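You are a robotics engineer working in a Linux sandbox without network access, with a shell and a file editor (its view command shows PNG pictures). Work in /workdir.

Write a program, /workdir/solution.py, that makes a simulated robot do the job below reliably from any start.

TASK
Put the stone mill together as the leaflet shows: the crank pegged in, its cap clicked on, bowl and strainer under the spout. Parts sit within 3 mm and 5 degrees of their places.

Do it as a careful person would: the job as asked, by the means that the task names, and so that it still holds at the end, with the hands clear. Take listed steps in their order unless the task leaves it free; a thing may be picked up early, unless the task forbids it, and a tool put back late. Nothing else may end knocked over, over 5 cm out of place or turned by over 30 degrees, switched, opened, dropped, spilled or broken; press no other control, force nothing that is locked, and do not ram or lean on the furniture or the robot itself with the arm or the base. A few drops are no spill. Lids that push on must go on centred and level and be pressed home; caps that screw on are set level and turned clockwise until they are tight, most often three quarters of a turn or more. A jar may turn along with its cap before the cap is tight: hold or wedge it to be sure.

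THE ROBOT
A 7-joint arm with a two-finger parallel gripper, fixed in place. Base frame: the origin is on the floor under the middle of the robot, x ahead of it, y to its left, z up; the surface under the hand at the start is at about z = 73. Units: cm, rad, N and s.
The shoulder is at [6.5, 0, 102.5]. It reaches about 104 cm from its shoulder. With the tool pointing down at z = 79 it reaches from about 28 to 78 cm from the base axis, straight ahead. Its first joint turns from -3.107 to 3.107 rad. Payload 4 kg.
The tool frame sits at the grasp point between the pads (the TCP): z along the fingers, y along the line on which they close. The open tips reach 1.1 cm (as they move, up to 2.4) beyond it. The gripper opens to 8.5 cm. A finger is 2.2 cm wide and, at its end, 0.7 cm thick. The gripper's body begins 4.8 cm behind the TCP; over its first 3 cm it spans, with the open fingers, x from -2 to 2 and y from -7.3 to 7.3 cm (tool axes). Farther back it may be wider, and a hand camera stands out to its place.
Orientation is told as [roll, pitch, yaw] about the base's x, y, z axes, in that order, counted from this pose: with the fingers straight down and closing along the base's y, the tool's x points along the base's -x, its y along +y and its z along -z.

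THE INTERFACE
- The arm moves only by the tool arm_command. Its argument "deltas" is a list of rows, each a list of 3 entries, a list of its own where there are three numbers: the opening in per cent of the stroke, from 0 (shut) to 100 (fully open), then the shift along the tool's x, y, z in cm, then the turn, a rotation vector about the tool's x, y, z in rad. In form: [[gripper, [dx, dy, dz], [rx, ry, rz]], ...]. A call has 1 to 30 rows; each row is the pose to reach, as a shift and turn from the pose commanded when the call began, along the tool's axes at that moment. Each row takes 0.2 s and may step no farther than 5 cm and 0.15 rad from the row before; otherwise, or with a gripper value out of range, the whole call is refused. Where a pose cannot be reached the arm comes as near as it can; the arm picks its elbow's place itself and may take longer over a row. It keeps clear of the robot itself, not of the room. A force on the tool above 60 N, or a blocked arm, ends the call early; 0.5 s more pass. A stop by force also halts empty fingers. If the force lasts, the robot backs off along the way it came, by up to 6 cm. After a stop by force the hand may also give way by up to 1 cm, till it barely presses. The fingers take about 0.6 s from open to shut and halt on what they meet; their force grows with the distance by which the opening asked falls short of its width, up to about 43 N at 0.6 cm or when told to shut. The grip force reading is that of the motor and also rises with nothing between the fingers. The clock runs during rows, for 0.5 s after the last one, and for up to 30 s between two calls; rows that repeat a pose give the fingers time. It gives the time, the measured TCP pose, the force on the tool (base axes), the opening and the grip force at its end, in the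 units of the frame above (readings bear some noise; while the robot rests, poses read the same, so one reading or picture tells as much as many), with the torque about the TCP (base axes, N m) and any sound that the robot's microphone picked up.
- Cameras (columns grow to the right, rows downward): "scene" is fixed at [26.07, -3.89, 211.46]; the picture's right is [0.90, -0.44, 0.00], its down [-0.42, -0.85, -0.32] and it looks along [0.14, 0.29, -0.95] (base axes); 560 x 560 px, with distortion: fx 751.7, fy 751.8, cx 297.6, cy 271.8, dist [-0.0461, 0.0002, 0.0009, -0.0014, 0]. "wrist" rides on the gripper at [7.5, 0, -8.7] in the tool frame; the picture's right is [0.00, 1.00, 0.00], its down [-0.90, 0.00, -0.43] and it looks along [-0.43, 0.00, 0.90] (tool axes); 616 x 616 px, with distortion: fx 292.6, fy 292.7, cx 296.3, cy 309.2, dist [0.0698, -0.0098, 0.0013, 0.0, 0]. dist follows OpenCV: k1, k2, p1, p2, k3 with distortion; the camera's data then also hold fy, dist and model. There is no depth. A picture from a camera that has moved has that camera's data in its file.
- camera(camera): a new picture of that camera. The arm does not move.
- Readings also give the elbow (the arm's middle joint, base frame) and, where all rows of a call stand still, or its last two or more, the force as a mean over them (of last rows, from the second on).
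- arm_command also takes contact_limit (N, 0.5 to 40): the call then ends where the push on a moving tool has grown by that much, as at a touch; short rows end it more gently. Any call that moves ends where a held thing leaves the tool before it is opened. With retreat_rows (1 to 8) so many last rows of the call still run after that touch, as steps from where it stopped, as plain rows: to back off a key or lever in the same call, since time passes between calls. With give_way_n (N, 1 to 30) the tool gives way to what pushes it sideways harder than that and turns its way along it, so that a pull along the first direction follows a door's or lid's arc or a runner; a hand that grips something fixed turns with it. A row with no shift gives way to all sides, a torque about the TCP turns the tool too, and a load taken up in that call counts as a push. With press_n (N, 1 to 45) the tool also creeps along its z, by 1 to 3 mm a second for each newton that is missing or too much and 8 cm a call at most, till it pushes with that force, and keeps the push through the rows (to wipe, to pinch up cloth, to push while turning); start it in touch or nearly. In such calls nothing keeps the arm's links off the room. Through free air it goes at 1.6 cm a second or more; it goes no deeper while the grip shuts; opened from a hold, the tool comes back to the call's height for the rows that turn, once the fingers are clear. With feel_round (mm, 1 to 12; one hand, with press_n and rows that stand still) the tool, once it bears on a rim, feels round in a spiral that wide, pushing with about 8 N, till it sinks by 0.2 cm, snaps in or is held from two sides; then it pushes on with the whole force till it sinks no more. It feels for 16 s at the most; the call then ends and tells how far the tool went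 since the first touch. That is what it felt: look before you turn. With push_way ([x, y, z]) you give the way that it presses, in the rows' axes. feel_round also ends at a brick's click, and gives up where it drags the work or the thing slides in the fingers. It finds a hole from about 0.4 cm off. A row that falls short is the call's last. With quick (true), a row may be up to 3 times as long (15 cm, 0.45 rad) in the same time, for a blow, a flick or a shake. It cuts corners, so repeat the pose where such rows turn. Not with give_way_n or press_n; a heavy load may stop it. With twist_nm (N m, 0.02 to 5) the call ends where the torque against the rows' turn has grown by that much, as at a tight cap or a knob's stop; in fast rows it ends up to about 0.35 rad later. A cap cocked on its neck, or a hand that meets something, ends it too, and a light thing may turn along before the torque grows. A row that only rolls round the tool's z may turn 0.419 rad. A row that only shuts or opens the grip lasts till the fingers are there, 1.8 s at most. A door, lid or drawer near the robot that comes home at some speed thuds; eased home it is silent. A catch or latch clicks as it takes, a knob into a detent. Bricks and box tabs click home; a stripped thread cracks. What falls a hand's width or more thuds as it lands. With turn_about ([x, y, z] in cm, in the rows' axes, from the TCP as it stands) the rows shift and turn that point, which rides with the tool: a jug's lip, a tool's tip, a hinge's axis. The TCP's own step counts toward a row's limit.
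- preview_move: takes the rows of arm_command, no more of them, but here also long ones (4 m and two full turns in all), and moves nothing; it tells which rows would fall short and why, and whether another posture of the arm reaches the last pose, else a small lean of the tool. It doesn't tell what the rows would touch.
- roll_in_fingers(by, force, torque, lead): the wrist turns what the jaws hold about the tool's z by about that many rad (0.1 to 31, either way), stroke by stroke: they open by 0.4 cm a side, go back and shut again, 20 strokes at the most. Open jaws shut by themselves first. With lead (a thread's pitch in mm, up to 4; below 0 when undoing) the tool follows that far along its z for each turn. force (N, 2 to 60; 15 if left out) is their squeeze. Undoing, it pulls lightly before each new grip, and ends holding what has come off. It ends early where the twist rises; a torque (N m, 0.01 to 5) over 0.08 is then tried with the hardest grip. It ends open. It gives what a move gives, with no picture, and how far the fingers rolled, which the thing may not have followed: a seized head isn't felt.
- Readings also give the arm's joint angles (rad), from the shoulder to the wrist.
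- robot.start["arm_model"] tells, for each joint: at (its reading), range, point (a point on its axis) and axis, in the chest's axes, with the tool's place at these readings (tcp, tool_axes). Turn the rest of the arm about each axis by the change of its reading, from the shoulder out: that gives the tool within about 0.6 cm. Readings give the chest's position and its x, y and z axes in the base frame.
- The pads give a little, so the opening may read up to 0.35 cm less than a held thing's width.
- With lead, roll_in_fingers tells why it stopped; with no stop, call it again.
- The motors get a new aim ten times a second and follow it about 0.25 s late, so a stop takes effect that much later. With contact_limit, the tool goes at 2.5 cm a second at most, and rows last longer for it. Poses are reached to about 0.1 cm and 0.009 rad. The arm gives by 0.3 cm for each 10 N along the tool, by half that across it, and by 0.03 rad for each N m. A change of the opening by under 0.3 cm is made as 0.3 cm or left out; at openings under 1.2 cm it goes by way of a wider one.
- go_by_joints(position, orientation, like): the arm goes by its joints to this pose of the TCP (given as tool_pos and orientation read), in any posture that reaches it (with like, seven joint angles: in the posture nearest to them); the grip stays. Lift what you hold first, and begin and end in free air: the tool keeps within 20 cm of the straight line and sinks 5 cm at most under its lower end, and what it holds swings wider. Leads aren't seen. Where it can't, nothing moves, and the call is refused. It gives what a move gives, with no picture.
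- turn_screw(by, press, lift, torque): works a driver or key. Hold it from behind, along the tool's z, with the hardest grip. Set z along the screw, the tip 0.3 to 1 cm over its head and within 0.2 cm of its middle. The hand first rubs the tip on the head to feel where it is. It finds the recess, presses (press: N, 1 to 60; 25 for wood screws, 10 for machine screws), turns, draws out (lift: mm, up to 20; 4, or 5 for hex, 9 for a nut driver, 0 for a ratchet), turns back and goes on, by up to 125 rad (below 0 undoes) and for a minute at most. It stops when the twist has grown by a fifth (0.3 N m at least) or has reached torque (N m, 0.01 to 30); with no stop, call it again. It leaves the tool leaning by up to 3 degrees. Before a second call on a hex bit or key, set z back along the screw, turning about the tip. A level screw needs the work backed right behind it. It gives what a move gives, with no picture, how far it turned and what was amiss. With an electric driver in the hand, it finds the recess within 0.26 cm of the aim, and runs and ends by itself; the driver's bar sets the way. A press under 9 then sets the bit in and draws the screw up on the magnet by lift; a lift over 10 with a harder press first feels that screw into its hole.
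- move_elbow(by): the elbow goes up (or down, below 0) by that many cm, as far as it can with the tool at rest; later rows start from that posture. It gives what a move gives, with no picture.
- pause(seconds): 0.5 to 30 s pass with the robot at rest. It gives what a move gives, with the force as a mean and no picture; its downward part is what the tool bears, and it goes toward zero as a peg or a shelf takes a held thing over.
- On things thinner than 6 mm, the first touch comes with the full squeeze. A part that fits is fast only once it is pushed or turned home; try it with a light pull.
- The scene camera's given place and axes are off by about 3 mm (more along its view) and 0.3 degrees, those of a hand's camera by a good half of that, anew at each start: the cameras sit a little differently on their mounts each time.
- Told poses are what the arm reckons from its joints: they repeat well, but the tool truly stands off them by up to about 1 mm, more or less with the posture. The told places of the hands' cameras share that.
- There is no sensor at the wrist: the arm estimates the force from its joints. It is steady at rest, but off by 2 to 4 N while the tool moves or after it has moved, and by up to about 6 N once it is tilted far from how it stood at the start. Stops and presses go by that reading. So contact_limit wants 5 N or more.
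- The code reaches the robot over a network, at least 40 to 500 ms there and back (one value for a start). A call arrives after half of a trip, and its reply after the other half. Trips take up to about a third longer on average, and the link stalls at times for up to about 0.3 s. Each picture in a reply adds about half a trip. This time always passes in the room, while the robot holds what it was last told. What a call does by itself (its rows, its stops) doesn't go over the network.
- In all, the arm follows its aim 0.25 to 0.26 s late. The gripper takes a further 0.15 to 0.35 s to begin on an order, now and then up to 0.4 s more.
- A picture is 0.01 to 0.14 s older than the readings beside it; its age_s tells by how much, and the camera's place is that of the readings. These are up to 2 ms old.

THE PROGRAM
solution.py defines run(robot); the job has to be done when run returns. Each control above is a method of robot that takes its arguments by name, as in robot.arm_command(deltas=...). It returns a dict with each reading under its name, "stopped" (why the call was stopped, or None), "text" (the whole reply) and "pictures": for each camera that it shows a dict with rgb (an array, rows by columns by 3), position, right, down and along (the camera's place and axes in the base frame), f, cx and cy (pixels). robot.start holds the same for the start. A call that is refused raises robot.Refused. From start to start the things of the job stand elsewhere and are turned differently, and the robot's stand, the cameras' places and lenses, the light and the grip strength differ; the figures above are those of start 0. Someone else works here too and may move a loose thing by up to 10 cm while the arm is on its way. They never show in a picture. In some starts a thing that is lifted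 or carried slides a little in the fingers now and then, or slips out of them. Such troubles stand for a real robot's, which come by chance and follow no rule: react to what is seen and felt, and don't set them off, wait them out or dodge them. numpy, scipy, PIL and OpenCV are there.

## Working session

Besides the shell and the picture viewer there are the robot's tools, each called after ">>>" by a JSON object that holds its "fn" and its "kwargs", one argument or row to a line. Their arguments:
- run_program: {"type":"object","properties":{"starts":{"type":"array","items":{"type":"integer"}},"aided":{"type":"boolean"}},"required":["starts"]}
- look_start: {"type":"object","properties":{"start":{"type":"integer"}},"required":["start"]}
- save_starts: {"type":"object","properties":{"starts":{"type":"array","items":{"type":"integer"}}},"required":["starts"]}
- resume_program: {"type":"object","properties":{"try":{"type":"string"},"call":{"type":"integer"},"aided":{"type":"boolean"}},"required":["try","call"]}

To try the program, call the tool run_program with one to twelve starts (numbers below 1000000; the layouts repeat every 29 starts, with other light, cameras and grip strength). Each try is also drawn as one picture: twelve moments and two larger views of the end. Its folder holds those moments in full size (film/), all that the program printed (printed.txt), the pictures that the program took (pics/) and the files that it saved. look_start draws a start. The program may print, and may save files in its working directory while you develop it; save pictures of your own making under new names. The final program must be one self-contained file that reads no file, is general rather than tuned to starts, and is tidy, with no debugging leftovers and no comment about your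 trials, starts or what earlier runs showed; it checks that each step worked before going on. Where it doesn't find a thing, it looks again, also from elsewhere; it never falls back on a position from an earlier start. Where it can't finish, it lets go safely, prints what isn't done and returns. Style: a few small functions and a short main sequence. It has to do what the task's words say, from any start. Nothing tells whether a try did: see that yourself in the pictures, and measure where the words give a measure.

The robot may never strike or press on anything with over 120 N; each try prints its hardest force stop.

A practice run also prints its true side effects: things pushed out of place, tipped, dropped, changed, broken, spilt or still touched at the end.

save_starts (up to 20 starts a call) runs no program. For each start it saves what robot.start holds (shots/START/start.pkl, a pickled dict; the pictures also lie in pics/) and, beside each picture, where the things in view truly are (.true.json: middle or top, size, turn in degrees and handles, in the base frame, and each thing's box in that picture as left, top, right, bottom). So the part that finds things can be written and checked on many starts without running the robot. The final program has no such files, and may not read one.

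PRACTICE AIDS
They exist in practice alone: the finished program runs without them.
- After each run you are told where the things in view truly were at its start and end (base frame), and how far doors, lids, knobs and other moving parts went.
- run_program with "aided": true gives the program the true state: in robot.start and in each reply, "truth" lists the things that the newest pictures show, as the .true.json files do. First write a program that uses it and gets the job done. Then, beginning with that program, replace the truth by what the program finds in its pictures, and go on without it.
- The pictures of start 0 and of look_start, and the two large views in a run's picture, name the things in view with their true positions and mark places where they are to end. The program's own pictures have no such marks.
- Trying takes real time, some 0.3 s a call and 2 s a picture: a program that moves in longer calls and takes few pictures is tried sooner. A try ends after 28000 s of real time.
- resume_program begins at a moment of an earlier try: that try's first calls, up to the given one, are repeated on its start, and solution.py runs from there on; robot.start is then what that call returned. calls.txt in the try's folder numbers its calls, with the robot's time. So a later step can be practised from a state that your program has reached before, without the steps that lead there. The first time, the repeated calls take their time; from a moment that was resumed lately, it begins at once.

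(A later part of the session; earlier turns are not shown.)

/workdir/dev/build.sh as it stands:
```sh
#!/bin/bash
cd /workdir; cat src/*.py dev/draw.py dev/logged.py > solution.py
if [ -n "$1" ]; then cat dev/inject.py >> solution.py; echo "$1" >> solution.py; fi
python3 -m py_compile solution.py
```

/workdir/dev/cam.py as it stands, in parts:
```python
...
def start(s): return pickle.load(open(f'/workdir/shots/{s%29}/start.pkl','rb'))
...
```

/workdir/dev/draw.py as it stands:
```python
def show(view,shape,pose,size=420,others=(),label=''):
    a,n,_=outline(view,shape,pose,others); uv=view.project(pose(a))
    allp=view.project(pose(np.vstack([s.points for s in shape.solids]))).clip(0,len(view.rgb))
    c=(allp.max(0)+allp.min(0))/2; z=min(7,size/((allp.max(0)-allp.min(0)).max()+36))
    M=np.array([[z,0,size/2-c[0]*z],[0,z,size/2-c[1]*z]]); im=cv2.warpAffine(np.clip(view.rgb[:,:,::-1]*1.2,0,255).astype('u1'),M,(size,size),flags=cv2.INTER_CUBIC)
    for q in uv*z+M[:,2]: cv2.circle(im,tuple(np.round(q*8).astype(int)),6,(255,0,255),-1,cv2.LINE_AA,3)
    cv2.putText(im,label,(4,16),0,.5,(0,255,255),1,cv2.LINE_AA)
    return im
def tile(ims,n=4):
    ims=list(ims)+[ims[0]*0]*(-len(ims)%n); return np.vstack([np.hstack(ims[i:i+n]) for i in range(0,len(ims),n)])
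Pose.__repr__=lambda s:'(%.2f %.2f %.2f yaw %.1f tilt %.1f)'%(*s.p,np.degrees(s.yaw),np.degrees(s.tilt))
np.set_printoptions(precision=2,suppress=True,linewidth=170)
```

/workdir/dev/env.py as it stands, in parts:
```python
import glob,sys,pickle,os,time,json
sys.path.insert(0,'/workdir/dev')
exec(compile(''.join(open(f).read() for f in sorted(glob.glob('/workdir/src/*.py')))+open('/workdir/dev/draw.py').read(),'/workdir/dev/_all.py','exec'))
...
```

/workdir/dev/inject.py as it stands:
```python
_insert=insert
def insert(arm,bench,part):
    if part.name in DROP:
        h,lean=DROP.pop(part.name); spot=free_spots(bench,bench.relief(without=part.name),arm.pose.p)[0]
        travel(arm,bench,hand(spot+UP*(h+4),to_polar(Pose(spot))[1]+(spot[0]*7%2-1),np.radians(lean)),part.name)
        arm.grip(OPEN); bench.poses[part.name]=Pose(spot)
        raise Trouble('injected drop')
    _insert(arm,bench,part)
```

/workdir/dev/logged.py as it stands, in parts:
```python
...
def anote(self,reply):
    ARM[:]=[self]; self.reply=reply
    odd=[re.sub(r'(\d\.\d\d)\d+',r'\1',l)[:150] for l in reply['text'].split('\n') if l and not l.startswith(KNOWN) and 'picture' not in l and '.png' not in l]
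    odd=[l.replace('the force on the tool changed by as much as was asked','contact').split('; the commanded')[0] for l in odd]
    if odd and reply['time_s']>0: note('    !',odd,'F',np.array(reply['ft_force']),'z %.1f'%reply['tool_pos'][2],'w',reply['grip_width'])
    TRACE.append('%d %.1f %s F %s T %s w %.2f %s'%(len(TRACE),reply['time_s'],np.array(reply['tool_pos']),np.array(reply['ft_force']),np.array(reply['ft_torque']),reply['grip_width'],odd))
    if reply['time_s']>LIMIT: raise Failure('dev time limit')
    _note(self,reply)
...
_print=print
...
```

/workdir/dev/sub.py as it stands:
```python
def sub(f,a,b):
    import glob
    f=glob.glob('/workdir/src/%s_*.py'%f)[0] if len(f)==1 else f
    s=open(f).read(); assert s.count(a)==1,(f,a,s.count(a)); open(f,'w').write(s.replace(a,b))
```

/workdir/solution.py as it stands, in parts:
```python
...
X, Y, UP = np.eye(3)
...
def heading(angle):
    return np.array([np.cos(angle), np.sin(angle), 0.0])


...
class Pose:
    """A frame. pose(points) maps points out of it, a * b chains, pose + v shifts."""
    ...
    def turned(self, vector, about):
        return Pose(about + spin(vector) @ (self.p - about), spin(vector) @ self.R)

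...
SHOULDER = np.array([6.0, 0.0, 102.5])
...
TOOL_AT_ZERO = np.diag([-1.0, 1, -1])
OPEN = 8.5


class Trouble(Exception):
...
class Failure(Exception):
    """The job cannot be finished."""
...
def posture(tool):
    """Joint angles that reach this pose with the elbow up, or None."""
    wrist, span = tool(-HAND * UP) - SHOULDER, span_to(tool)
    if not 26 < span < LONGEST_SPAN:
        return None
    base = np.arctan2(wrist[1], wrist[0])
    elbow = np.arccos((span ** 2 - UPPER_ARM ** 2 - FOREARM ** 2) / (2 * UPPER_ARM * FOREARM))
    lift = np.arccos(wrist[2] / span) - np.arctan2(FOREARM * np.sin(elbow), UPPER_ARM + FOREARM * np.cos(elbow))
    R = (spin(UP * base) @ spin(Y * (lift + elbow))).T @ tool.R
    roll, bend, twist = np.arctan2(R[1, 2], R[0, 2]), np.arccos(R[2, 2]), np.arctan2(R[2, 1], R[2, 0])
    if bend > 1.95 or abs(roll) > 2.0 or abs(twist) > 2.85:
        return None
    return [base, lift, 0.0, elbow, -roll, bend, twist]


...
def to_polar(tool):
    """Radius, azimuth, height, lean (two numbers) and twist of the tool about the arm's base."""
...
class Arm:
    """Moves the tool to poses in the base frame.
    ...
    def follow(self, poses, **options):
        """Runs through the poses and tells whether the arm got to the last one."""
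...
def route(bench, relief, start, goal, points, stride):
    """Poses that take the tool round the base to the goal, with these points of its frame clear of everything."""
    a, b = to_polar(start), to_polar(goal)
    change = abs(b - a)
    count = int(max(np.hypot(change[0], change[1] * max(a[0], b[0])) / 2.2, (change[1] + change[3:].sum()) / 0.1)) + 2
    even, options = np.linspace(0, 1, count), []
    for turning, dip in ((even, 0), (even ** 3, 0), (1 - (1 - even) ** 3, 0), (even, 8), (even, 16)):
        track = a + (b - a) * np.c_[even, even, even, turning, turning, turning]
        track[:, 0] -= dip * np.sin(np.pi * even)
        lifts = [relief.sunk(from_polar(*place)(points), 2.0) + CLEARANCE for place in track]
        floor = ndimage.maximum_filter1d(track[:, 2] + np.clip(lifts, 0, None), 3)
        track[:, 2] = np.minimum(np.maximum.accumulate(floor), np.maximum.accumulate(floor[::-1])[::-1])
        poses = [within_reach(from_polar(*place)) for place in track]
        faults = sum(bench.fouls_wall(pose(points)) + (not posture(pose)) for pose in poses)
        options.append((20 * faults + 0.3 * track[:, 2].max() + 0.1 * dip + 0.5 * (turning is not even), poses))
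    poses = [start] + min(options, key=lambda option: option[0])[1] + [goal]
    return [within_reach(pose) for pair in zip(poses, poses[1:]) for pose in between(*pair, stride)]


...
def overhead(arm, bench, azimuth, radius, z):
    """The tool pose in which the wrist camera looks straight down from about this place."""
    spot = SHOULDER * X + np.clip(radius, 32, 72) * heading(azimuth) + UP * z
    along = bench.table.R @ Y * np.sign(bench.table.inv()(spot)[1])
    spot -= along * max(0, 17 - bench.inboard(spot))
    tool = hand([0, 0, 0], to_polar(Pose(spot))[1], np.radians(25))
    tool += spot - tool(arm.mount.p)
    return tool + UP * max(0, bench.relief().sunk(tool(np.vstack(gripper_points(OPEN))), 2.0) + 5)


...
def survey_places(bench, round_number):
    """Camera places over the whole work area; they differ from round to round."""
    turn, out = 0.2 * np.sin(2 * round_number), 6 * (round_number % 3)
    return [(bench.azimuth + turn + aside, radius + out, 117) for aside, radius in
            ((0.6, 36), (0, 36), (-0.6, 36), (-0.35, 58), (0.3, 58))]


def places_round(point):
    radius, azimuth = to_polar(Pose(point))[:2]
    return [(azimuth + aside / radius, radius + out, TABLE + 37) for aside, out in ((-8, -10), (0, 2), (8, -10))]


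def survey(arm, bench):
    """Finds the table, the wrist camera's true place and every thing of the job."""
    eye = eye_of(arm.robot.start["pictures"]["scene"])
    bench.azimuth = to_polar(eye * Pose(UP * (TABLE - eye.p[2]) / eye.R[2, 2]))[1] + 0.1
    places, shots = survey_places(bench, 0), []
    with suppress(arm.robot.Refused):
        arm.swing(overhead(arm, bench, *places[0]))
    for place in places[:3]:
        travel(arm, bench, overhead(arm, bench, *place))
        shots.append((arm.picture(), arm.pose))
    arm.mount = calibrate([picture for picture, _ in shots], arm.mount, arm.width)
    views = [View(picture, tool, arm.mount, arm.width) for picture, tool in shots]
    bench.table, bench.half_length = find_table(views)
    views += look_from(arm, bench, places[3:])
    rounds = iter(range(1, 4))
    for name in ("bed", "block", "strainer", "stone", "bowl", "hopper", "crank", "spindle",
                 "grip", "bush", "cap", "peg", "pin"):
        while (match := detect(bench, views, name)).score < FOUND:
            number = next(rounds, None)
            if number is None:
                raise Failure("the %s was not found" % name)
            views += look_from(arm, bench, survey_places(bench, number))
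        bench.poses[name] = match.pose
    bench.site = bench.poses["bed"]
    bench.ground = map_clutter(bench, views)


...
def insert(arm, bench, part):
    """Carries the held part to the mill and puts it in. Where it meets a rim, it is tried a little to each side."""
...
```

```bash
cd /workdir && cat > /tmp/e5.py <<'EOF'
import sys; sys.path.insert(0,'/workdir/dev')
from sub import sub
sub('d','''OPEN = 8.5
''','''OPEN = 8.5
MAST_AZIMUTH = 1.15  # Farther left than this, an upright upper arm would meet the head of the robot's mast.
''')
sub('d','''    if bend > 1.95 or abs(roll) > 2.0 or abs(twist) > 2.85:''','''    if bend > 1.95 or abs(roll) > 2.0 or abs(twist) > 2.85 or base > MAST_AZIMUTH + 0.05 and -0.05 < lift < 0.42:''')
sub('g','np.clip(radius, 32, 72) * heading(azimuth)','np.clip(radius, 32, 72) * heading(min(azimuth, MAST_AZIMUTH))')
sub('g','((0.6, 36), (0, 36), (-0.6, 36),','((0, 36), (0.5, 36), (-0.6, 36),')
sub('g','''    radius, azimuth = to_polar(Pose(point))[:2]
''','''    radius, azimuth = to_polar(Pose(point))[:2]
    azimuth = min(azimuth, MAST_AZIMUTH - 8 / radius)
''')
sub('g','''    with suppress(arm.robot.Refused):
        arm.swing''','''    if (excess := to_polar(arm.pose)[1] - MAST_AZIMUTH + 0.2) > 0:
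        arm.follow([arm.pose.turned(-UP * angle, SHOULDER) for angle in np.linspace(0, excess, 14)])
    with suppress(arm.robot.Refused):
        arm.swing''')
sub('f','''    for turning, dip in ((even, 0), (even ** 3, 0), (1 - (1 - even) ** 3, 0), (even, 8), (even, 16)):
        track = a + (b - a) * np.c_[even, even, even, turning, turning, turning]
''','''    late, early = even ** 3, 1 - (1 - even) ** 3
    for swinging, turning, dip in ((even, even, 0), (even, late, 0), (even, early, 0), (late, even, 0),
                                   (early, even, 0), (even, even, 8), (even, even, 16)):
        track = a + (b - a) * np.c_[even, swinging, even, turning, turning, turning]
''')
sub('f','0.1 * dip + 0.5 * (turning is not even), poses))','0.1 * dip + (turning is not swinging), poses))')
L='/workdir/dev/logged.py'
sub(L,"reply['grip_width'],odd))","reply['grip_width'],odd or '')+' q %s'%np.array(reply['joint angles']))")
EOF
python3 /tmp/e5.py && cat > dev/surveyonly.py <<'EOF'
_swing=Arm.swing
def aswing(self,goal):
    try: _swing(self,goal)
    except self.robot.Refused as e: _print('refused',str(e)[:200]); raise
Arm.swing=aswing
def advance(arm,bench,part):
    _print([l[:160] for l in LOG if '!' in l or 'detect' in l or 'elbow' in l], 'q0',np.array(arm.robot.start['joint angles']),'q',np.array(arm.reply['joint angles']))
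    raise Failure('x')
EOF
dev/build.sh && cat dev/surveyonly.py >> solution.py
```

```text
(no output)
```

>>> {"fn": "run_program", "kwargs": {
  "starts": [40,44,56,8,21,27,13,2,57,5],
  "aided": true
}}

```text
start 40: the program ran to its end; ended at 28 s after 12 calls; force stops 0; side effects: none; picture: runs/024_start40/film.png
truly, at the start (base frame, cm): mill bed middle [50.6, 45.7, 78.9], turned -35.0 degrees; bronze bush middle [33.7, 36.3, 74.1], turned -29.0 degrees; pivot pin middle [18.2, 51.5, 75.6], turned -45.0 degrees; upper millstone middle [29.3, 59.9, 75.7], turned -135.0 degrees; crank arm middle [9.6, 49.9, 74.0], turned -63.0 degrees; locking peg middle [23.9, 36.6, 75.1], turned 131.0 degrees; crank spindle middle [24.2, 45.5, 77.7], turned -45.0 degrees; crank grip middle [37.1, 31.1, 75.5], turned 77.0 degrees; bean hopper middle [11.7, 59.3, 75.6], turned -38.0 degrees; soy milk bowl middle [74.1, 22.4, 75.1], turned -8.0 degrees; strainer middle [57.2, 15.6, 74.4], turned -138.0 degrees; spindle cap middle [24.8, 53.4, 73.7], turned 135.0 degrees; peg block middle [23.2, 46.5, 74.2], turned -45.0 degrees; red cake box right lid wing middle [1.9, 62.6, 73.1], turned to 0.0 degrees (shut 90.0, open 0.0); red cake box lid flap middle [14.9, 63.3, 73.1], turned to 0.0 degrees (shut 90.0, open 0.0); red cake box right back ear middle [-6.6, 68.8, 73.1], turned to 0.0 degrees (shut 90.0, open 0.0)
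truly, at the end (base frame, cm): mill bed middle [50.6, 45.7, 78.9], turned -35.0 degrees; bronze bush middle [33.7, 36.3, 74.1], turned -29.0 degrees; pivot pin middle [18.2, 51.5, 75.6], turned -45.0 degrees; upper millstone middle [29.3, 59.9, 75.7], turned -135.0 degrees; crank arm middle [9.6, 49.9, 74.0], turned -63.0 degrees; locking peg middle [23.9, 36.6, 75.1], turned 131.0 degrees; crank spindle middle [24.2, 45.5, 77.7], turned -45.0 degrees; crank grip middle [37.1, 31.1, 75.5], turned 77.0 degrees; bean hopper middle [11.7, 59.3, 75.6], turned -38.0 degrees; soy milk bowl middle [74.1, 22.4, 75.1], turned -8.0 degrees; strainer middle [57.2, 15.6, 74.4], turned -138.0 degrees; spindle cap middle [24.8, 53.4, 73.7], turned 135.0 degrees; peg block middle [23.2, 46.5, 74.2], turned -45.0 degrees; red cake box lid flap middle [14.9, 63.3, 73.1], turned to 0.0 degrees (shut 90.0, open 0.0); red cake box lid middle [7.7, 69.7, 73.1], turned to -0.0 degrees (shut 90.0, open 0.0); red cake box right lid wing middle [1.9, 62.6, 73.1], turned to 0.0 degrees (shut 90.0, open 0.0)
truly, parts that move: red cake box right lid wing turns from 90 (shut) to 0 (open) degrees: 0 at the start, 0 to 0 on the way, 0 at the end; red cake box lid flap turns from 90 (shut) to 0 (open) degrees: 0 at the start, 0 to 0 on the way, 0 at the end; red cake box right back ear turns from 90 (shut) to 0 (open) degrees: 0 at the start, 0 to 0 on the way, 0 at the end; red cake box lid turns from 90 (shut) to 0 (open) degrees: -0 at the start, -0 to -0 on the way, -0 at the end
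[] q0 [ 1.64  0.29 -0.02  1.58  0.01  1.27  1.48] q [ 1.06  0.28 -0.09  1.57  0.04  0.85 -0.02]
28 Stopped, as x. Not done: bush, pin, stone, crank, peg, spindle, grip, cap, hopper, bowl, strainer.

start 44: the program ran to its end; ended at 29 s after 12 calls; force stops 0; side effects: none; picture: runs/024_start44/film.png
truly, at the start (base frame, cm): mill bed middle [48.8, 37.9, 78.9], turned -51.0 degrees; bronze bush middle [16.8, 35.4, 74.1], turned 137.0 degrees; pivot pin middle [21.7, 42.8, 75.6], turned -49.0 degrees; upper millstone middle [36.7, 64.7, 75.7], turned 168.0 degrees; crank arm middle [35.2, 24.7, 74.0], turned -176.0 degrees; locking peg middle [27.8, 45.4, 75.1], turned -46.0 degrees; crank spindle middle [27.2, 36.4, 77.7], turned -49.0 degrees; crank grip middle [40.6, 12.9, 75.5], turned 121.0 degrees; bean hopper middle [5.6, 47.3, 75.6], turned 165.0 degrees; soy milk bowl middle [72.2, 17.4, 75.1], turned -65.0 degrees; strainer middle [61.1, 8.0, 74.4], turned -48.0 degrees; spindle cap middle [31.4, 52.8, 73.7], turned 57.0 degrees; red cake box lid flap middle [9.5, 50.7, 73.1], turned to -0.0 degrees (shut 90.0, open 0.0); red cake box right lid wing middle [-3.3, 53.2, 73.1], turned to 0.0 degrees (shut 90.0, open 0.0); red cake box lid middle [4.0, 58.6, 73.1], turned to -0.0 degrees (shut 90.0, open 0.0); peg block middle [26.3, 37.5, 74.2], turned -49.0 degrees
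truly, at the end (base frame, cm): mill bed middle [48.8, 37.9, 78.9], turned -51.0 degrees; bronze bush middle [16.8, 35.4, 74.1], turned 137.0 degrees; pivot pin middle [21.7, 42.8, 75.6], turned -49.0 degrees; upper millstone middle [36.7, 64.7, 75.7], turned 168.0 degrees; crank arm middle [35.2, 24.7, 74.0], turned -176.0 degrees; locking peg middle [27.8, 45.4, 75.1], turned -46.0 degrees; crank spindle middle [27.2, 36.4, 77.7], turned -49.0 degrees; crank grip middle [40.6, 12.9, 75.5], turned 121.0 degrees; bean hopper middle [5.6, 47.3, 75.6], turned 165.0 degrees; soy milk bowl middle [72.2, 17.4, 75.1], turned -65.0 degrees; strainer middle [61.1, 8.0, 74.4], turned -48.0 degrees; spindle cap middle [31.4, 52.8, 73.7], turned 57.0 degrees; peg block middle [26.3, 37.5, 74.2], turned -49.0 degrees; red cake box lid flap middle [9.5, 50.7, 73.1], turned to -0.0 degrees (shut 90.0, open 0.0); red cake box left lid wing middle [11.7, 63.6, 73.1], turned to 0.0 degrees (shut 90.0, open 0.0); yellow mooncake middle [22.6, 76.8, 74.9], turned 6.0 degrees
truly, parts that move: red cake box lid flap turns from 90 (shut) to 0 (open) degrees: -0 at the start, -0 to -0 on the way, -0 at the end; red cake box right lid wing turns from 90 (shut) to 0 (open) degrees: 0 at the start, 0 to 0 on the way, 0 at the end; red cake box lid turns from 90 (shut) to 0 (open) degrees: -0 at the start, -0 to -0 on the way, -0 at the end; red cake box left lid wing turns from 90 (shut) to 0 (open) degrees: 0 at the start, 0 to 0 on the way, 0 at the end
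[] q0 [ 1.64  0.15 -0.01  1.5   0.    1.49  1.5 ] q [ 1.13  0.29 -0.02  1.57  0.01  0.85 -0.01]
28 Stopped, as x. Not done: bush, pin, stone, crank, peg, spindle, grip, cap, hopper, bowl, strainer.

start 56: the program ran to its end; ended at 29 s after 12 calls; force stops 0; side effects: none; picture: runs/024_start56/film.png
truly, at the start (base frame, cm): mill bed middle [55.6, 45.1, 78.9], turned -44.0 degrees; bronze bush middle [37.8, 29.2, 74.1], turned -4.0 degrees; pivot pin middle [31.8, 46.2, 75.6], turned -41.0 degrees; upper millstone middle [36.9, 61.0, 75.7], turned 124.0 degrees; crank arm middle [25.6, 51.4, 74.0], turned 40.0 degrees; locking peg middle [52.1, 21.8, 75.1], turned 177.0 degrees; crank spindle middle [38.1, 40.6, 77.7], turned -41.0 degrees; crank grip middle [19.7, 43.2, 75.5], turned -160.0 degrees; bean hopper middle [25.1, 34.6, 75.3], turned 26.0 degrees; soy milk bowl middle [72.6, 25.2, 75.1], turned 73.0 degrees; strainer middle [62.6, 5.5, 74.4], turned -45.0 degrees; spindle cap middle [46.1, 30.4, 73.7], turned 164.0 degrees; red cake box right lid wing middle [7.5, 57.9, 73.1], turned to 0.0 degrees (shut 90.0, open 0.0); red cake box lid flap middle [20.5, 57.7, 73.1], turned to 0.0 degrees (shut 90.0, open 0.0); red cake box lid middle [13.7, 64.5, 73.1], turned to 0.0 degrees (shut 90.0, open 0.0); red cake box right back ear middle [-0.7, 64.6, 73.1], turned to 0.0 degrees (shut 90.0, open 0.0)
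truly, at the end (base frame, cm): mill bed middle [55.6, 45.1, 78.9], turned -44.0 degrees; bronze bush middle [37.8, 29.2, 74.1], turned -4.0 degrees; pivot pin middle [31.8, 46.2, 75.6], turned -41.0 degrees; upper millstone middle [36.9, 61.0, 75.7], turned 124.0 degrees; crank arm middle [25.6, 51.4, 74.0], turned 40.0 degrees; locking peg middle [52.1, 21.8, 75.1], turned 177.0 degrees; crank spindle middle [38.1, 40.6, 77.7], turned -41.0 degrees; crank grip middle [19.7, 43.2, 75.5], turned -160.0 degrees; bean hopper middle [25.1, 34.6, 75.3], turned 26.0 degrees; soy milk bowl middle [72.6, 25.2, 75.1], turned 73.0 degrees; strainer middle [62.6, 5.5, 74.4], turned -45.0 degrees; spindle cap middle [46.1, 30.4, 73.7], turned 164.0 degrees; peg block middle [37.0, 41.5, 74.2], turned -41.0 degrees; red cake box lid flap middle [20.5, 57.7, 73.1], turned to 0.0 degrees (shut 90.0, open 0.0); mill leaflet middle [75.7, 53.9, 86.3], turned -45.0 degrees
truly, parts that move: red cake box right lid wing turns from 90 (shut) to 0 (open) degrees: 0 at the start, 0 to 0 on the way, 0 at the end; red cake box lid flap turns from 90 (shut) to 0 (open) degrees: 0 at the start, 0 to 0 on the way, 0 at the end; red cake box lid turns from 90 (shut) to 0 (open) degrees: 0 at the start, 0 to 0 on the way, 0 at the end; red cake box right back ear turns from 90 (shut) to 0 (open) degrees: 0 at the start, 0 to 0 on the way, 0 at the end
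[] q0 [ 1.55  0.34  0.1   1.38 -0.04  1.42  1.69] q [ 0.88  0.29 -0.05  1.57  0.02  0.85 -0.02]
29 Stopped, as x. Not done: bush, pin, stone, crank, peg, spindle, grip, cap, hopper, bowl, strainer.

start 8: the program ran to its end; ended at 32 s after 11 calls; force stops 0; side effects: none; picture: runs/024_start8/film.png
truly, at the start (base frame, cm): mill bed middle [50.3, 8.0, 78.9], turned -90.0 degrees; bronze bush middle [33.6, -0.8, 74.1], turned -6.0 degrees; pivot pin middle [33.9, 33.4, 75.6], turned -81.0 degrees; upper millstone middle [47.5, 30.6, 75.7], turned 72.0 degrees; crank arm middle [30.3, -12.4, 74.0], turned 169.0 degrees; locking peg middle [59.3, 32.2, 75.1], turned 64.0 degrees; crank spindle middle [35.2, 25.1, 77.7], turned -81.0 degrees; crank grip middle [51.7, -12.2, 75.5], turned -7.0 degrees; bean hopper middle [31.5, 10.1, 75.3], turned 21.0 degrees; soy milk bowl middle [65.4, -19.6, 75.1], turned -17.0 degrees; strainer middle [33.3, -24.9, 74.4], turned -83.0 degrees; spindle cap middle [49.2, -16.6, 73.7], turned 67.0 degrees
truly, at the end (base frame, cm): mill bed middle [50.3, 8.0, 78.9], turned -90.0 degrees; bronze bush middle [33.6, -0.8, 74.1], turned -6.0 degrees; pivot pin middle [33.9, 33.4, 75.6], turned -81.0 degrees; upper millstone middle [47.5, 30.6, 75.7], turned 72.0 degrees; crank arm middle [30.3, -12.4, 74.0], turned 169.0 degrees; locking peg middle [59.3, 32.2, 75.1], turned 64.0 degrees; crank spindle middle [35.2, 25.1, 77.7], turned -81.0 degrees; crank grip middle [51.7, -12.2, 75.5], turned -7.0 degrees; bean hopper middle [31.5, 10.1, 75.3], turned 21.0 degrees; soy milk bowl middle [65.4, -19.6, 75.1], turned -17.0 degrees; strainer middle [33.3, -24.9, 74.4], turned -83.0 degrees;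 spindle cap middle [49.2, -16.6, 73.7], turned 67.0 degrees; mill leaflet middle [75.9, 17.5, 86.3], turned -86.0 degrees; peg block middle [35.0, 26.5, 74.2], turned -81.0 degrees; red cake box lid flap middle [40.3, 41.3, 73.1], turned to 0.0 degrees (shut 90.0, open 0.0)
truly, parts that move: red cake box lid flap turns from 90 (shut) to 0 (open) degrees: 0 at the start, 0 to 0 on the way, 0 at the end
['   31 detect hopper (32.68 9.62 73.43 yaw 159.5 tilt 20.4) 0.74 err [ 0.42 -0.23  0.29] tilt 0'] q0 [-2.4  -0.65 -1.45  1.4  -0.66  1.77 -2.32] q [ 0.25  0.29 -0.07  1.58  0.04  0.84 -0.04]
31 Stopped, as x. Not done: bush, pin, stone, crank, peg, spindle, grip, cap, hopper, bowl, strainer.

start 21: the program ran to its end; ended at 27 s after 11 calls; force stops 0; side effects: none; picture: runs/024_start21/film.png
truly, at the start (base frame, cm): mill bed middle [55.5, 42.3, 78.9], turned -68.0 degrees; bronze bush middle [36.9, 32.3, 74.1], turned 119.0 degrees; pivot pin middle [23.4, 46.2, 75.6], turned -41.0 degrees; upper millstone middle [42.7, 67.8, 75.7], turned -53.0 degrees; crank arm middle [33.2, 28.7, 74.0], turned -45.0 degrees; locking peg middle [38.4, 18.2, 75.1], turned 39.0 degrees; crank spindle middle [29.8, 40.7, 77.7], turned -41.0 degrees; crank grip middle [40.8, 24.1, 75.5], turned -53.0 degrees; bean hopper middle [17.3, 52.7, 75.6], turned -144.0 degrees; soy milk bowl middle [77.3, 15.9, 75.1], turned 63.0 degrees; strainer middle [49.4, 15.6, 74.4], turned 116.0 degrees; spindle cap middle [43.0, 29.2, 73.7], turned 179.0 degrees
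truly, at the end (base frame, cm): mill bed middle [55.5, 42.3, 78.9], turned -68.0 degrees; bronze bush middle [36.9, 32.3, 74.1], turned 119.0 degrees; pivot pin middle [23.4, 46.2, 75.6], turned -41.0 degrees; upper millstone middle [42.7, 67.8, 75.7], turned -53.0 degrees; crank arm middle [33.2, 28.7, 74.0], turned -45.0 degrees; locking peg middle [38.4, 18.2, 75.1], turned 39.0 degrees; crank spindle middle [29.8, 40.7, 77.7], turned -41.0 degrees; crank grip middle [40.8, 24.1, 75.5], turned -53.0 degrees; bean hopper middle [17.3, 52.7, 75.6], turned -144.0 degrees; soy milk bowl middle [77.3, 15.9, 75.1], turned 63.0 degrees; strainer middle [49.4, 15.6, 74.4], turned 116.0 degrees; spindle cap middle [43.0, 29.2, 73.7], turned 179.0 degrees; peg block middle [28.7, 41.7, 74.2], turned -41.0 degrees; red cake box lid flap middle [17.2, 54.9, 73.1], turned to -0.0 degrees (shut 90.0, open 0.0); red cake box left lid wing middle [17.9, 67.9, 73.2], turned to 0.0 degrees (shut 90.0, open 0.0); red cake box lid middle [10.9, 62.1, 73.2], turned to 0.0 degrees (shut 90.0, open 0.0)
truly, parts that move: red cake box lid flap turns from 90 (shut) to 0 (open) degrees: -0 at the start, -0 to -0 on the way, -0 at the end; red cake box right lid wing turns from 90 (shut) to 0 (open) degrees: 0 at the start, 0 to 0 on the way, 0 at the end; red cake box left lid wing turns from 90 (shut) to 0 (open) degrees: 0 at the start, 0 to 0 on the way, 0 at the end; red cake box lid turns from 90 (shut) to 0 (open) degrees: 0 at the start, 0 to 0 on the way, 0 at the end
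[] q0 [ 2.2  -0.78  1.34  1.52  0.77  1.76  2.38] q [ 0.97  0.29 -0.07  1.58  0.04  0.84 -0.04]
27 Stopped, as x. Not done: bush, pin, stone, crank, peg, spindle, grip, cap, hopper, bowl, strainer.

start 27: the program ran to its end; ended at 28 s after 11 calls; force stops 0; side effects: none; picture: runs/024_start27/film.png
truly, at the start (base frame, cm): mill bed middle [55.6, 45.1, 78.9], turned -44.0 degrees; bronze bush middle [37.8, 29.2, 74.1], turned -4.0 degrees; pivot pin middle [31.8, 46.1, 75.6], turned -41.0 degrees; upper millstone middle [36.9, 60.9, 75.7], turned 124.0 degrees; crank arm middle [25.6, 51.4, 74.0], turned 40.0 degrees; locking peg middle [52.1, 21.8, 75.1], turned 177.0 degrees; crank spindle middle [38.1, 40.6, 77.7], turned -41.0 degrees; crank grip middle [19.7, 43.2, 75.5], turned -160.0 degrees; bean hopper middle [25.1, 34.6, 75.3], turned 26.0 degrees; soy milk bowl middle [72.6, 25.2, 75.1], turned 73.0 degrees; strainer middle [62.6, 5.4, 74.4], turned -45.0 degrees; spindle cap middle [46.1, 30.4, 73.7], turned 164.0 degrees
truly, at the end (base frame, cm): mill bed middle [55.6, 45.1, 78.9], turned -44.0 degrees; bronze bush middle [37.8, 29.2, 74.1], turned -4.0 degrees; pivot pin middle [31.8, 46.1, 75.6], turned -41.0 degrees; upper millstone middle [36.9, 60.9, 75.7], turned 124.0 degrees; crank arm middle [25.6, 51.4, 74.0], turned 40.0 degrees; locking peg middle [52.1, 21.8, 75.1], turned 177.0 degrees; crank spindle middle [38.1, 40.6, 77.7], turned -41.0 degrees; crank grip middle [19.7, 43.2, 75.5], turned -160.0 degrees; bean hopper middle [25.1, 34.6, 75.3], turned 26.0 degrees; soy milk bowl middle [72.6, 25.2, 75.1], turned 73.0 degrees; strainer middle [62.6, 5.4, 74.4], turned -45.0 degrees; spindle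 cap middle [46.1, 30.4, 73.7], turned 164.0 degrees; peg block middle [37.1, 41.5, 74.2], turned -41.0 degrees; red cake box lid flap middle [20.5, 57.7, 73.1], turned to 0.0 degrees (shut 90.0, open 0.0); mill leaflet middle [75.7, 53.9, 86.3], turned -45.0 degrees
truly, parts that move: red cake box lid flap turns from 90 (shut) to 0 (open) degrees: 0 at the start, 0 to 0 on the way, 0 at the end
[] q0 [ 0.82  0.57  1.59  1.4  -0.58  1.72 -2.47] q [ 0.83  0.29 -0.07  1.57  0.04  0.85 -0.04]
28 Stopped, as x. Not done: bush, pin, stone, crank, peg, spindle, grip, cap, hopper, bowl, strainer.

start 13: the program ran to its end; ended at 62 s after 21 calls; force stops 0; side effects: none; picture: runs/024_start13/film.png
truly, at the start (base frame, cm): mill bed middle [55.2, 29.9, 78.9], turned -49.0 degrees; bronze bush middle [38.1, 21.0, 74.1], turned -6.0 degrees; pivot pin middle [21.1, 33.5, 75.6], turned -43.0 degrees; upper millstone middle [43.6, 52.9, 75.7], turned -102.0 degrees; crank arm middle [41.8, 16.7, 74.0], turned -145.0 degrees; locking peg middle [28.4, 43.8, 75.1], turned -101.0 degrees; crank spindle middle [27.2, 27.8, 77.7], turned -43.0 degrees; crank grip middle [14.0, 30.9, 75.5], turned -155.0 degrees; bean hopper middle [30.2, 18.3, 75.3], turned 73.0 degrees; soy milk bowl middle [71.3, 2.5, 75.1], turned -41.0 degrees; strainer middle [52.0, 1.2, 74.4], turned 66.0 degrees; spindle cap middle [30.2, 35.2, 73.7], turned 73.0 degrees
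truly, at the end (base frame, cm): mill bed middle [55.2, 29.9, 78.9], turned -49.0 degrees; bronze bush middle [38.1, 21.0, 74.1], turned -6.0 degrees; pivot pin middle [21.1, 33.5, 75.6], turned -43.0 degrees; upper millstone middle [43.6, 52.9, 75.7], turned -102.0 degrees; crank arm middle [41.8, 16.7, 74.0], turned -145.0 degrees; locking peg middle [28.4, 43.8, 75.1], turned -101.0 degrees; crank spindle middle [27.2, 27.8, 77.7], turned -43.0 degrees; crank grip middle [14.0, 30.9, 75.5], turned -155.0 degrees; bean hopper middle [30.2, 18.3, 75.3], turned 73.0 degrees; soy milk bowl middle [71.3, 2.5, 75.1], turned -41.0 degrees; strainer middle [52.0, 1.2, 74.4], turned 66.0 degrees; spindle cap middle [30.2, 35.2, 73.7], turned 73.0 degrees; yellow mooncake middle [26.1, 66.2, 74.9], turned 6.0 degrees; red cake box left lid wing middle [20.3, 56.6, 73.1], turned to 0.0 degrees (shut 90.0, open 0.0); red cake box lid flap middle [20.5, 43.6, 73.1], turned to 0.0 degrees (shut 90.0, open 0.0); pink mooncake middle [20.6, 71.7, 74.9], turned -11.0 degrees
truly, parts that move: red cake box lid flap turns from 90 (shut) to 0 (open) degrees: 0 at the start, 0 to 0 on the way, 0 at the end; red cake box right lid wing turns from 90 (shut) to 0 (open) degrees: 0 at the start, 0 to 0 on the way, 0 at the end; red cake box lid turns from 90 (shut) to 0 (open) degrees: 0 at the start, 0 to 0 on the way, 0 at the end; red cake box left lid wing turns from 90 (shut) to 0 (open) degrees: 0 at the start, 0 to 0 on the way, 0 at the end
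['   26 detect hopper (41.53 16.36 73.99 yaw 18.0 tilt 65.9) 0.23 err [13.33 -1.32 -0.37] tilt 0', '   62 detect hopper (30.44 18.39 72.92 yaw 0.3 tilt 0.6) 0.97 err [ 0.22  0.1  -0.08] tilt 0', '   62 detect crank (42.01 16.81 72.99 yaw -144.7 tilt 0.0) 0.86 err [ 0.21  0.11 -0.03] tilt 0 yaw 0', '   62 detect spindle (27.35 27.90 73.55 yaw -43.4 tilt 0.1) 1.00 err [ 0.14  0.11 -0.1 ] tilt 0', '   62 detect grip (14.08 31.13 72.98 yaw 0.1 tilt 0.1) 0.81 err [ 0.08  0.24 -0.02] tilt 0', '   62 detect bush (38.33 21.14 72.99 yaw -0.0 tilt 0.3) 0.84 err [ 0.22  0.15 -0.01] tilt 0', '   62 detect cap (30.33 35.32 72.99 yaw -0.0 tilt 0.1) 0.85 err [0.13 0.12 0.04] tilt 0', '   62 detect peg (28.66 44.01 72.96 yaw -0.0 tilt 0.3) 1.00 err [0.25 0.2  0.  ] tilt 0', '   62 detect pin (21.27 33.70 73.35 yaw -43.4 tilt 0.1) 0.87 err [ 0.18  0.2  -0.05] tilt 0'] q0 [-0.82  0.84 -1.71  1.61  0.84  1.65  2.27] q [ 1.14  0.42 -0.01  1.38  0.    0.92 -0.  ]
62 Stopped, as x. Not done: bush, pin, stone, crank, peg, spindle, grip, cap, hopper, bowl, strainer.

start 2: the program ran to its end; ended at 27 s after 11 calls; force stops 0; side effects: none; picture: runs/024_start2/film.png
truly, at the start (base frame, cm): mill bed middle [68.9, -13.6, 78.9], turned -91.0 degrees; bronze bush middle [53.1, -13.1, 74.1], turned 74.0 degrees; pivot pin middle [44.6, 19.9, 75.6], turned -92.0 degrees; upper millstone middle [73.3, 15.1, 75.7], turned -82.0 degrees; crank arm middle [45.7, -4.4, 74.0], turned 71.0 degrees; locking peg middle [51.3, 2.2, 75.1], turned -27.0 degrees; crank spindle middle [44.3, 11.5, 77.7], turned -92.0 degrees; crank grip middle [55.7, 12.3, 75.5], turned -118.0 degrees; bean hopper middle [45.8, 27.5, 75.6], turned -145.0 degrees; soy milk bowl middle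 [71.5, -39.5, 75.1], turned -68.0 degrees; strainer middle [48.4, -33.5, 74.4], turned 85.0 degrees; spindle cap middle [59.7, -34.6, 73.7], turned -134.0 degrees
truly, at the end (base frame, cm): mill bed middle [68.9, -13.6, 78.9], turned -91.0 degrees; bronze bush middle [53.1, -13.1, 74.1], turned 74.0 degrees; pivot pin middle [44.6, 19.9, 75.6], turned -92.0 degrees; upper millstone middle [73.3, 15.1, 75.7], turned -82.0 degrees; crank arm middle [45.7, -4.4, 74.0], turned 71.0 degrees; locking peg middle [51.3, 2.2, 75.1], turned -27.0 degrees; crank spindle middle [44.3, 11.5, 77.7], turned -92.0 degrees; crank grip middle [55.7, 12.3, 75.5], turned -118.0 degrees; bean hopper middle [45.8, 27.5, 75.6], turned -145.0 degrees; soy milk bowl middle [71.5, -39.5, 75.1], turned -68.0 degrees; strainer middle [48.4, -33.5, 74.4], turned 85.0 degrees; spindle cap middle [59.7, -34.6, 73.7], turned -134.0 degrees; peg block middle [44.3, 12.9, 74.2], turned -92.0 degrees; red cake box lid flap middle [48.3, 26.6, 73.1], turned to -0.0 degrees (shut 90.0, open 0.0); red cake box left lid wing middle [57.9, 35.5, 73.1], turned to 0.0 degrees (shut 90.0, open 0.0); red cake box lid middle [48.8, 36.2, 73.1], turned to -0.0 degrees (shut 90.0, open 0.0)
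truly, parts that move: red cake box lid flap turns from 90 (shut) to 0 (open) degrees: -0 at the start, -0 to -0 on the way, -0 at the end; red cake box right lid wing turns from 90 (shut) to 0 (open) degrees: 0 at the start, 0 to 0 on the way, 0 at the end; red cake box lid turns from 90 (shut) to 0 (open) degrees: -0 at the start, -0 to -0 on the way, -0 at the end; red cake box left lid wing turns from 90 (shut) to 0 (open) degrees: 0 at the start, 0 to 0 on the way, 0 at the end
[] q0 [-0.28  0.32  0.44  1.44 -0.13  1.41 -2.42] q [ 0.24  0.28 -0.02  1.58  0.01  0.85 -0.  ]
27 Stopped, as x. Not done: bush, pin, stone, crank, peg, spindle, grip, cap, hopper, bowl, strainer.

start 57: the program ran to its end; ended at 28 s after 11 calls; force stops 0; side effects: none; picture: runs/024_start57/film.png
truly, at the start (base frame, cm): mill bed middle [53.3, 34.3, 78.9], turned -34.0 degrees; bronze bush middle [31.8, 45.1, 74.1], turned 16.0 degrees; pivot pin middle [20.8, 33.0, 75.6], turned -30.0 degrees; upper millstone middle [43.1, 59.8, 75.7], turned 124.0 degrees; crank arm middle [37.1, 18.9, 74.0], turned -164.0 degrees; locking peg middle [27.6, 49.5, 75.1], turned -45.0 degrees; crank spindle middle [28.0, 28.7, 77.7], turned -30.0 degrees; crank grip middle [46.7, 17.8, 75.5], turned -145.0 degrees; bean hopper middle [16.5, 37.5, 75.3], turned -134.0 degrees; soy milk bowl middle [71.7, 18.4, 75.1], turned 105.0 degrees; strainer middle [60.6, -2.7, 74.4], turned -22.0 degrees; spindle cap middle [52.8, 7.6, 73.7], turned 166.0 degrees
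truly, at the end (base frame, cm): mill bed middle [53.3, 34.3, 78.9], turned -34.0 degrees; bronze bush middle [31.8, 45.1, 74.1], turned 16.0 degrees; pivot pin middle [20.8, 33.0, 75.6], turned -30.0 degrees; upper millstone middle [43.1, 59.8, 75.7], turned 124.0 degrees; crank arm middle [37.1, 18.9, 74.0], turned -164.0 degrees; locking peg middle [27.6, 49.5, 75.1], turned -45.0 degrees; crank spindle middle [28.0, 28.7, 77.7], turned -30.0 degrees; crank grip middle [46.7, 17.8, 75.5], turned -145.0 degrees; bean hopper middle [16.5, 37.5, 75.3], turned -134.0 degrees; soy milk bowl middle [71.7, 18.4, 75.1], turned 105.0 degrees; strainer middle [60.6, -2.7, 74.4], turned -22.0 degrees; spindle cap middle [52.8, 7.6, 73.7], turned 166.0 degrees; peg block middle [26.8, 29.4, 74.2], turned -30.0 degrees; red cake box lid flap middle [20.5, 50.6, 73.1], turned to 0.0 degrees (shut 90.0, open 0.0); mill leaflet middle [79.0, 46.4, 86.3], turned -49.0 degrees
truly, parts that move: red cake box lid flap turns from 90 (shut) to 0 (open) degrees: 0 at the start, 0 to 0 on the way, 0 at the end; red cake box right lid wing turns from 90 (shut) to 0 (open) degrees: 0 at the start, 0 to 0 on the way, 0 at the end; red cake box lid turns from 90 (shut) to 0 (open) degrees: 0 at the start, 0 to 0 on the way, 0 at the end
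[] q0 [ 0.29  0.31  0.65  1.56 -0.19  1.34 -2.77] q [ 0.78  0.28 -0.05  1.59  0.02  0.84 -0.01]
27 Stopped, as x. Not done: bush, pin, stone, crank, peg, spindle, grip, cap, hopper, bowl, strainer.

start 5: the program ran to its end; ended at 31 s after 11 calls; force stops 0; side effects: none; picture: runs/024_start5/film.png
truly, at the start (base frame, cm): mill bed middle [60.4, 32.1, 78.9], turned -137.0 degrees; bronze bush middle [31.8, 40.2, 74.1], turned 12.0 degrees; pivot pin middle [25.4, 38.1, 75.6], turned -44.0 degrees; upper millstone middle [39.7, 48.3, 75.7], turned -85.0 degrees; crank arm middle [41.7, 19.9, 74.0], turned -108.0 degrees; locking peg middle [31.7, 56.1, 75.1], turned 167.0 degrees; crank spindle middle [31.5, 32.3, 77.7], turned -44.0 degrees; crank grip middle [46.6, 38.0, 75.5], turned -153.0 degrees; bean hopper middle [23.4, 27.4, 75.3], turned 26.0 degrees; soy milk bowl middle [73.7, 18.5, 75.1], turned 125.0 degrees; strainer middle [54.3, 3.0, 74.4], turned -15.0 degrees; spindle cap middle [67.8, 12.3, 73.7], turned 42.0 degrees
truly, at the end (base frame, cm): mill bed middle [60.4, 32.1, 78.9], turned -137.0 degrees; bronze bush middle [31.8, 40.2, 74.1], turned 12.0 degrees; pivot pin middle [25.4, 38.1, 75.6], turned -44.0 degrees; upper millstone middle [39.7, 48.3, 75.7], turned -85.0 degrees; crank arm middle [41.7, 19.9, 74.0], turned -108.0 degrees; locking peg middle [31.7, 56.1, 75.1], turned 167.0 degrees; crank spindle middle [31.5, 32.3, 77.7], turned -44.0 degrees; crank grip middle [46.6, 38.0, 75.5], turned -153.0 degrees; bean hopper middle [23.4, 27.4, 75.3], turned 26.0 degrees; soy milk bowl middle [73.7, 18.5, 75.1], turned 125.0 degrees; strainer middle [54.3, 3.0, 74.4], turned -15.0 degrees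; spindle cap middle [67.8, 12.3, 73.7], turned 42.0 degrees; peg block middle [30.5, 33.2, 74.2], turned -44.0 degrees; red cake box lid flap middle [24.0, 47.1, 73.1], turned to 0.0 degrees (shut 90.0, open 0.0); mill leaflet middle [79.3, 51.1, 86.3], turned -45.0 degrees; red cake box left lid wing middle [23.8, 60.1, 73.1], turned to 0.0 degrees (shut 90.0, open 0.0)
truly, parts that move: red cake box lid flap turns from 90 (shut) to 0 (open) degrees: 0 at the start, 0 to 0 on the way, 0 at the end; red cake box right lid wing turns from 90 (shut) to 0 (open) degrees: 0 at the start, 0 to 0 on the way, 0 at the end; red cake box lid turns from 90 (shut) to 0 (open) degrees: 0 at the start, 0 to 0 on the way, 0 at the end; red cake box left lid wing turns from 90 (shut) to 0 (open) degrees: 0 at the start, 0 to 0 on the way, 0 at the end
[] q0 [-0.83  0.6  -1.53  1.41  0.6   1.68  2.52] q [ 0.71  0.28 -0.1   1.58  0.06  0.84 -0.04]
30 Stopped, as x. Not done: bush, pin, stone, crank, peg, spindle, grip, cap, hopper, bowl, strainer.
```

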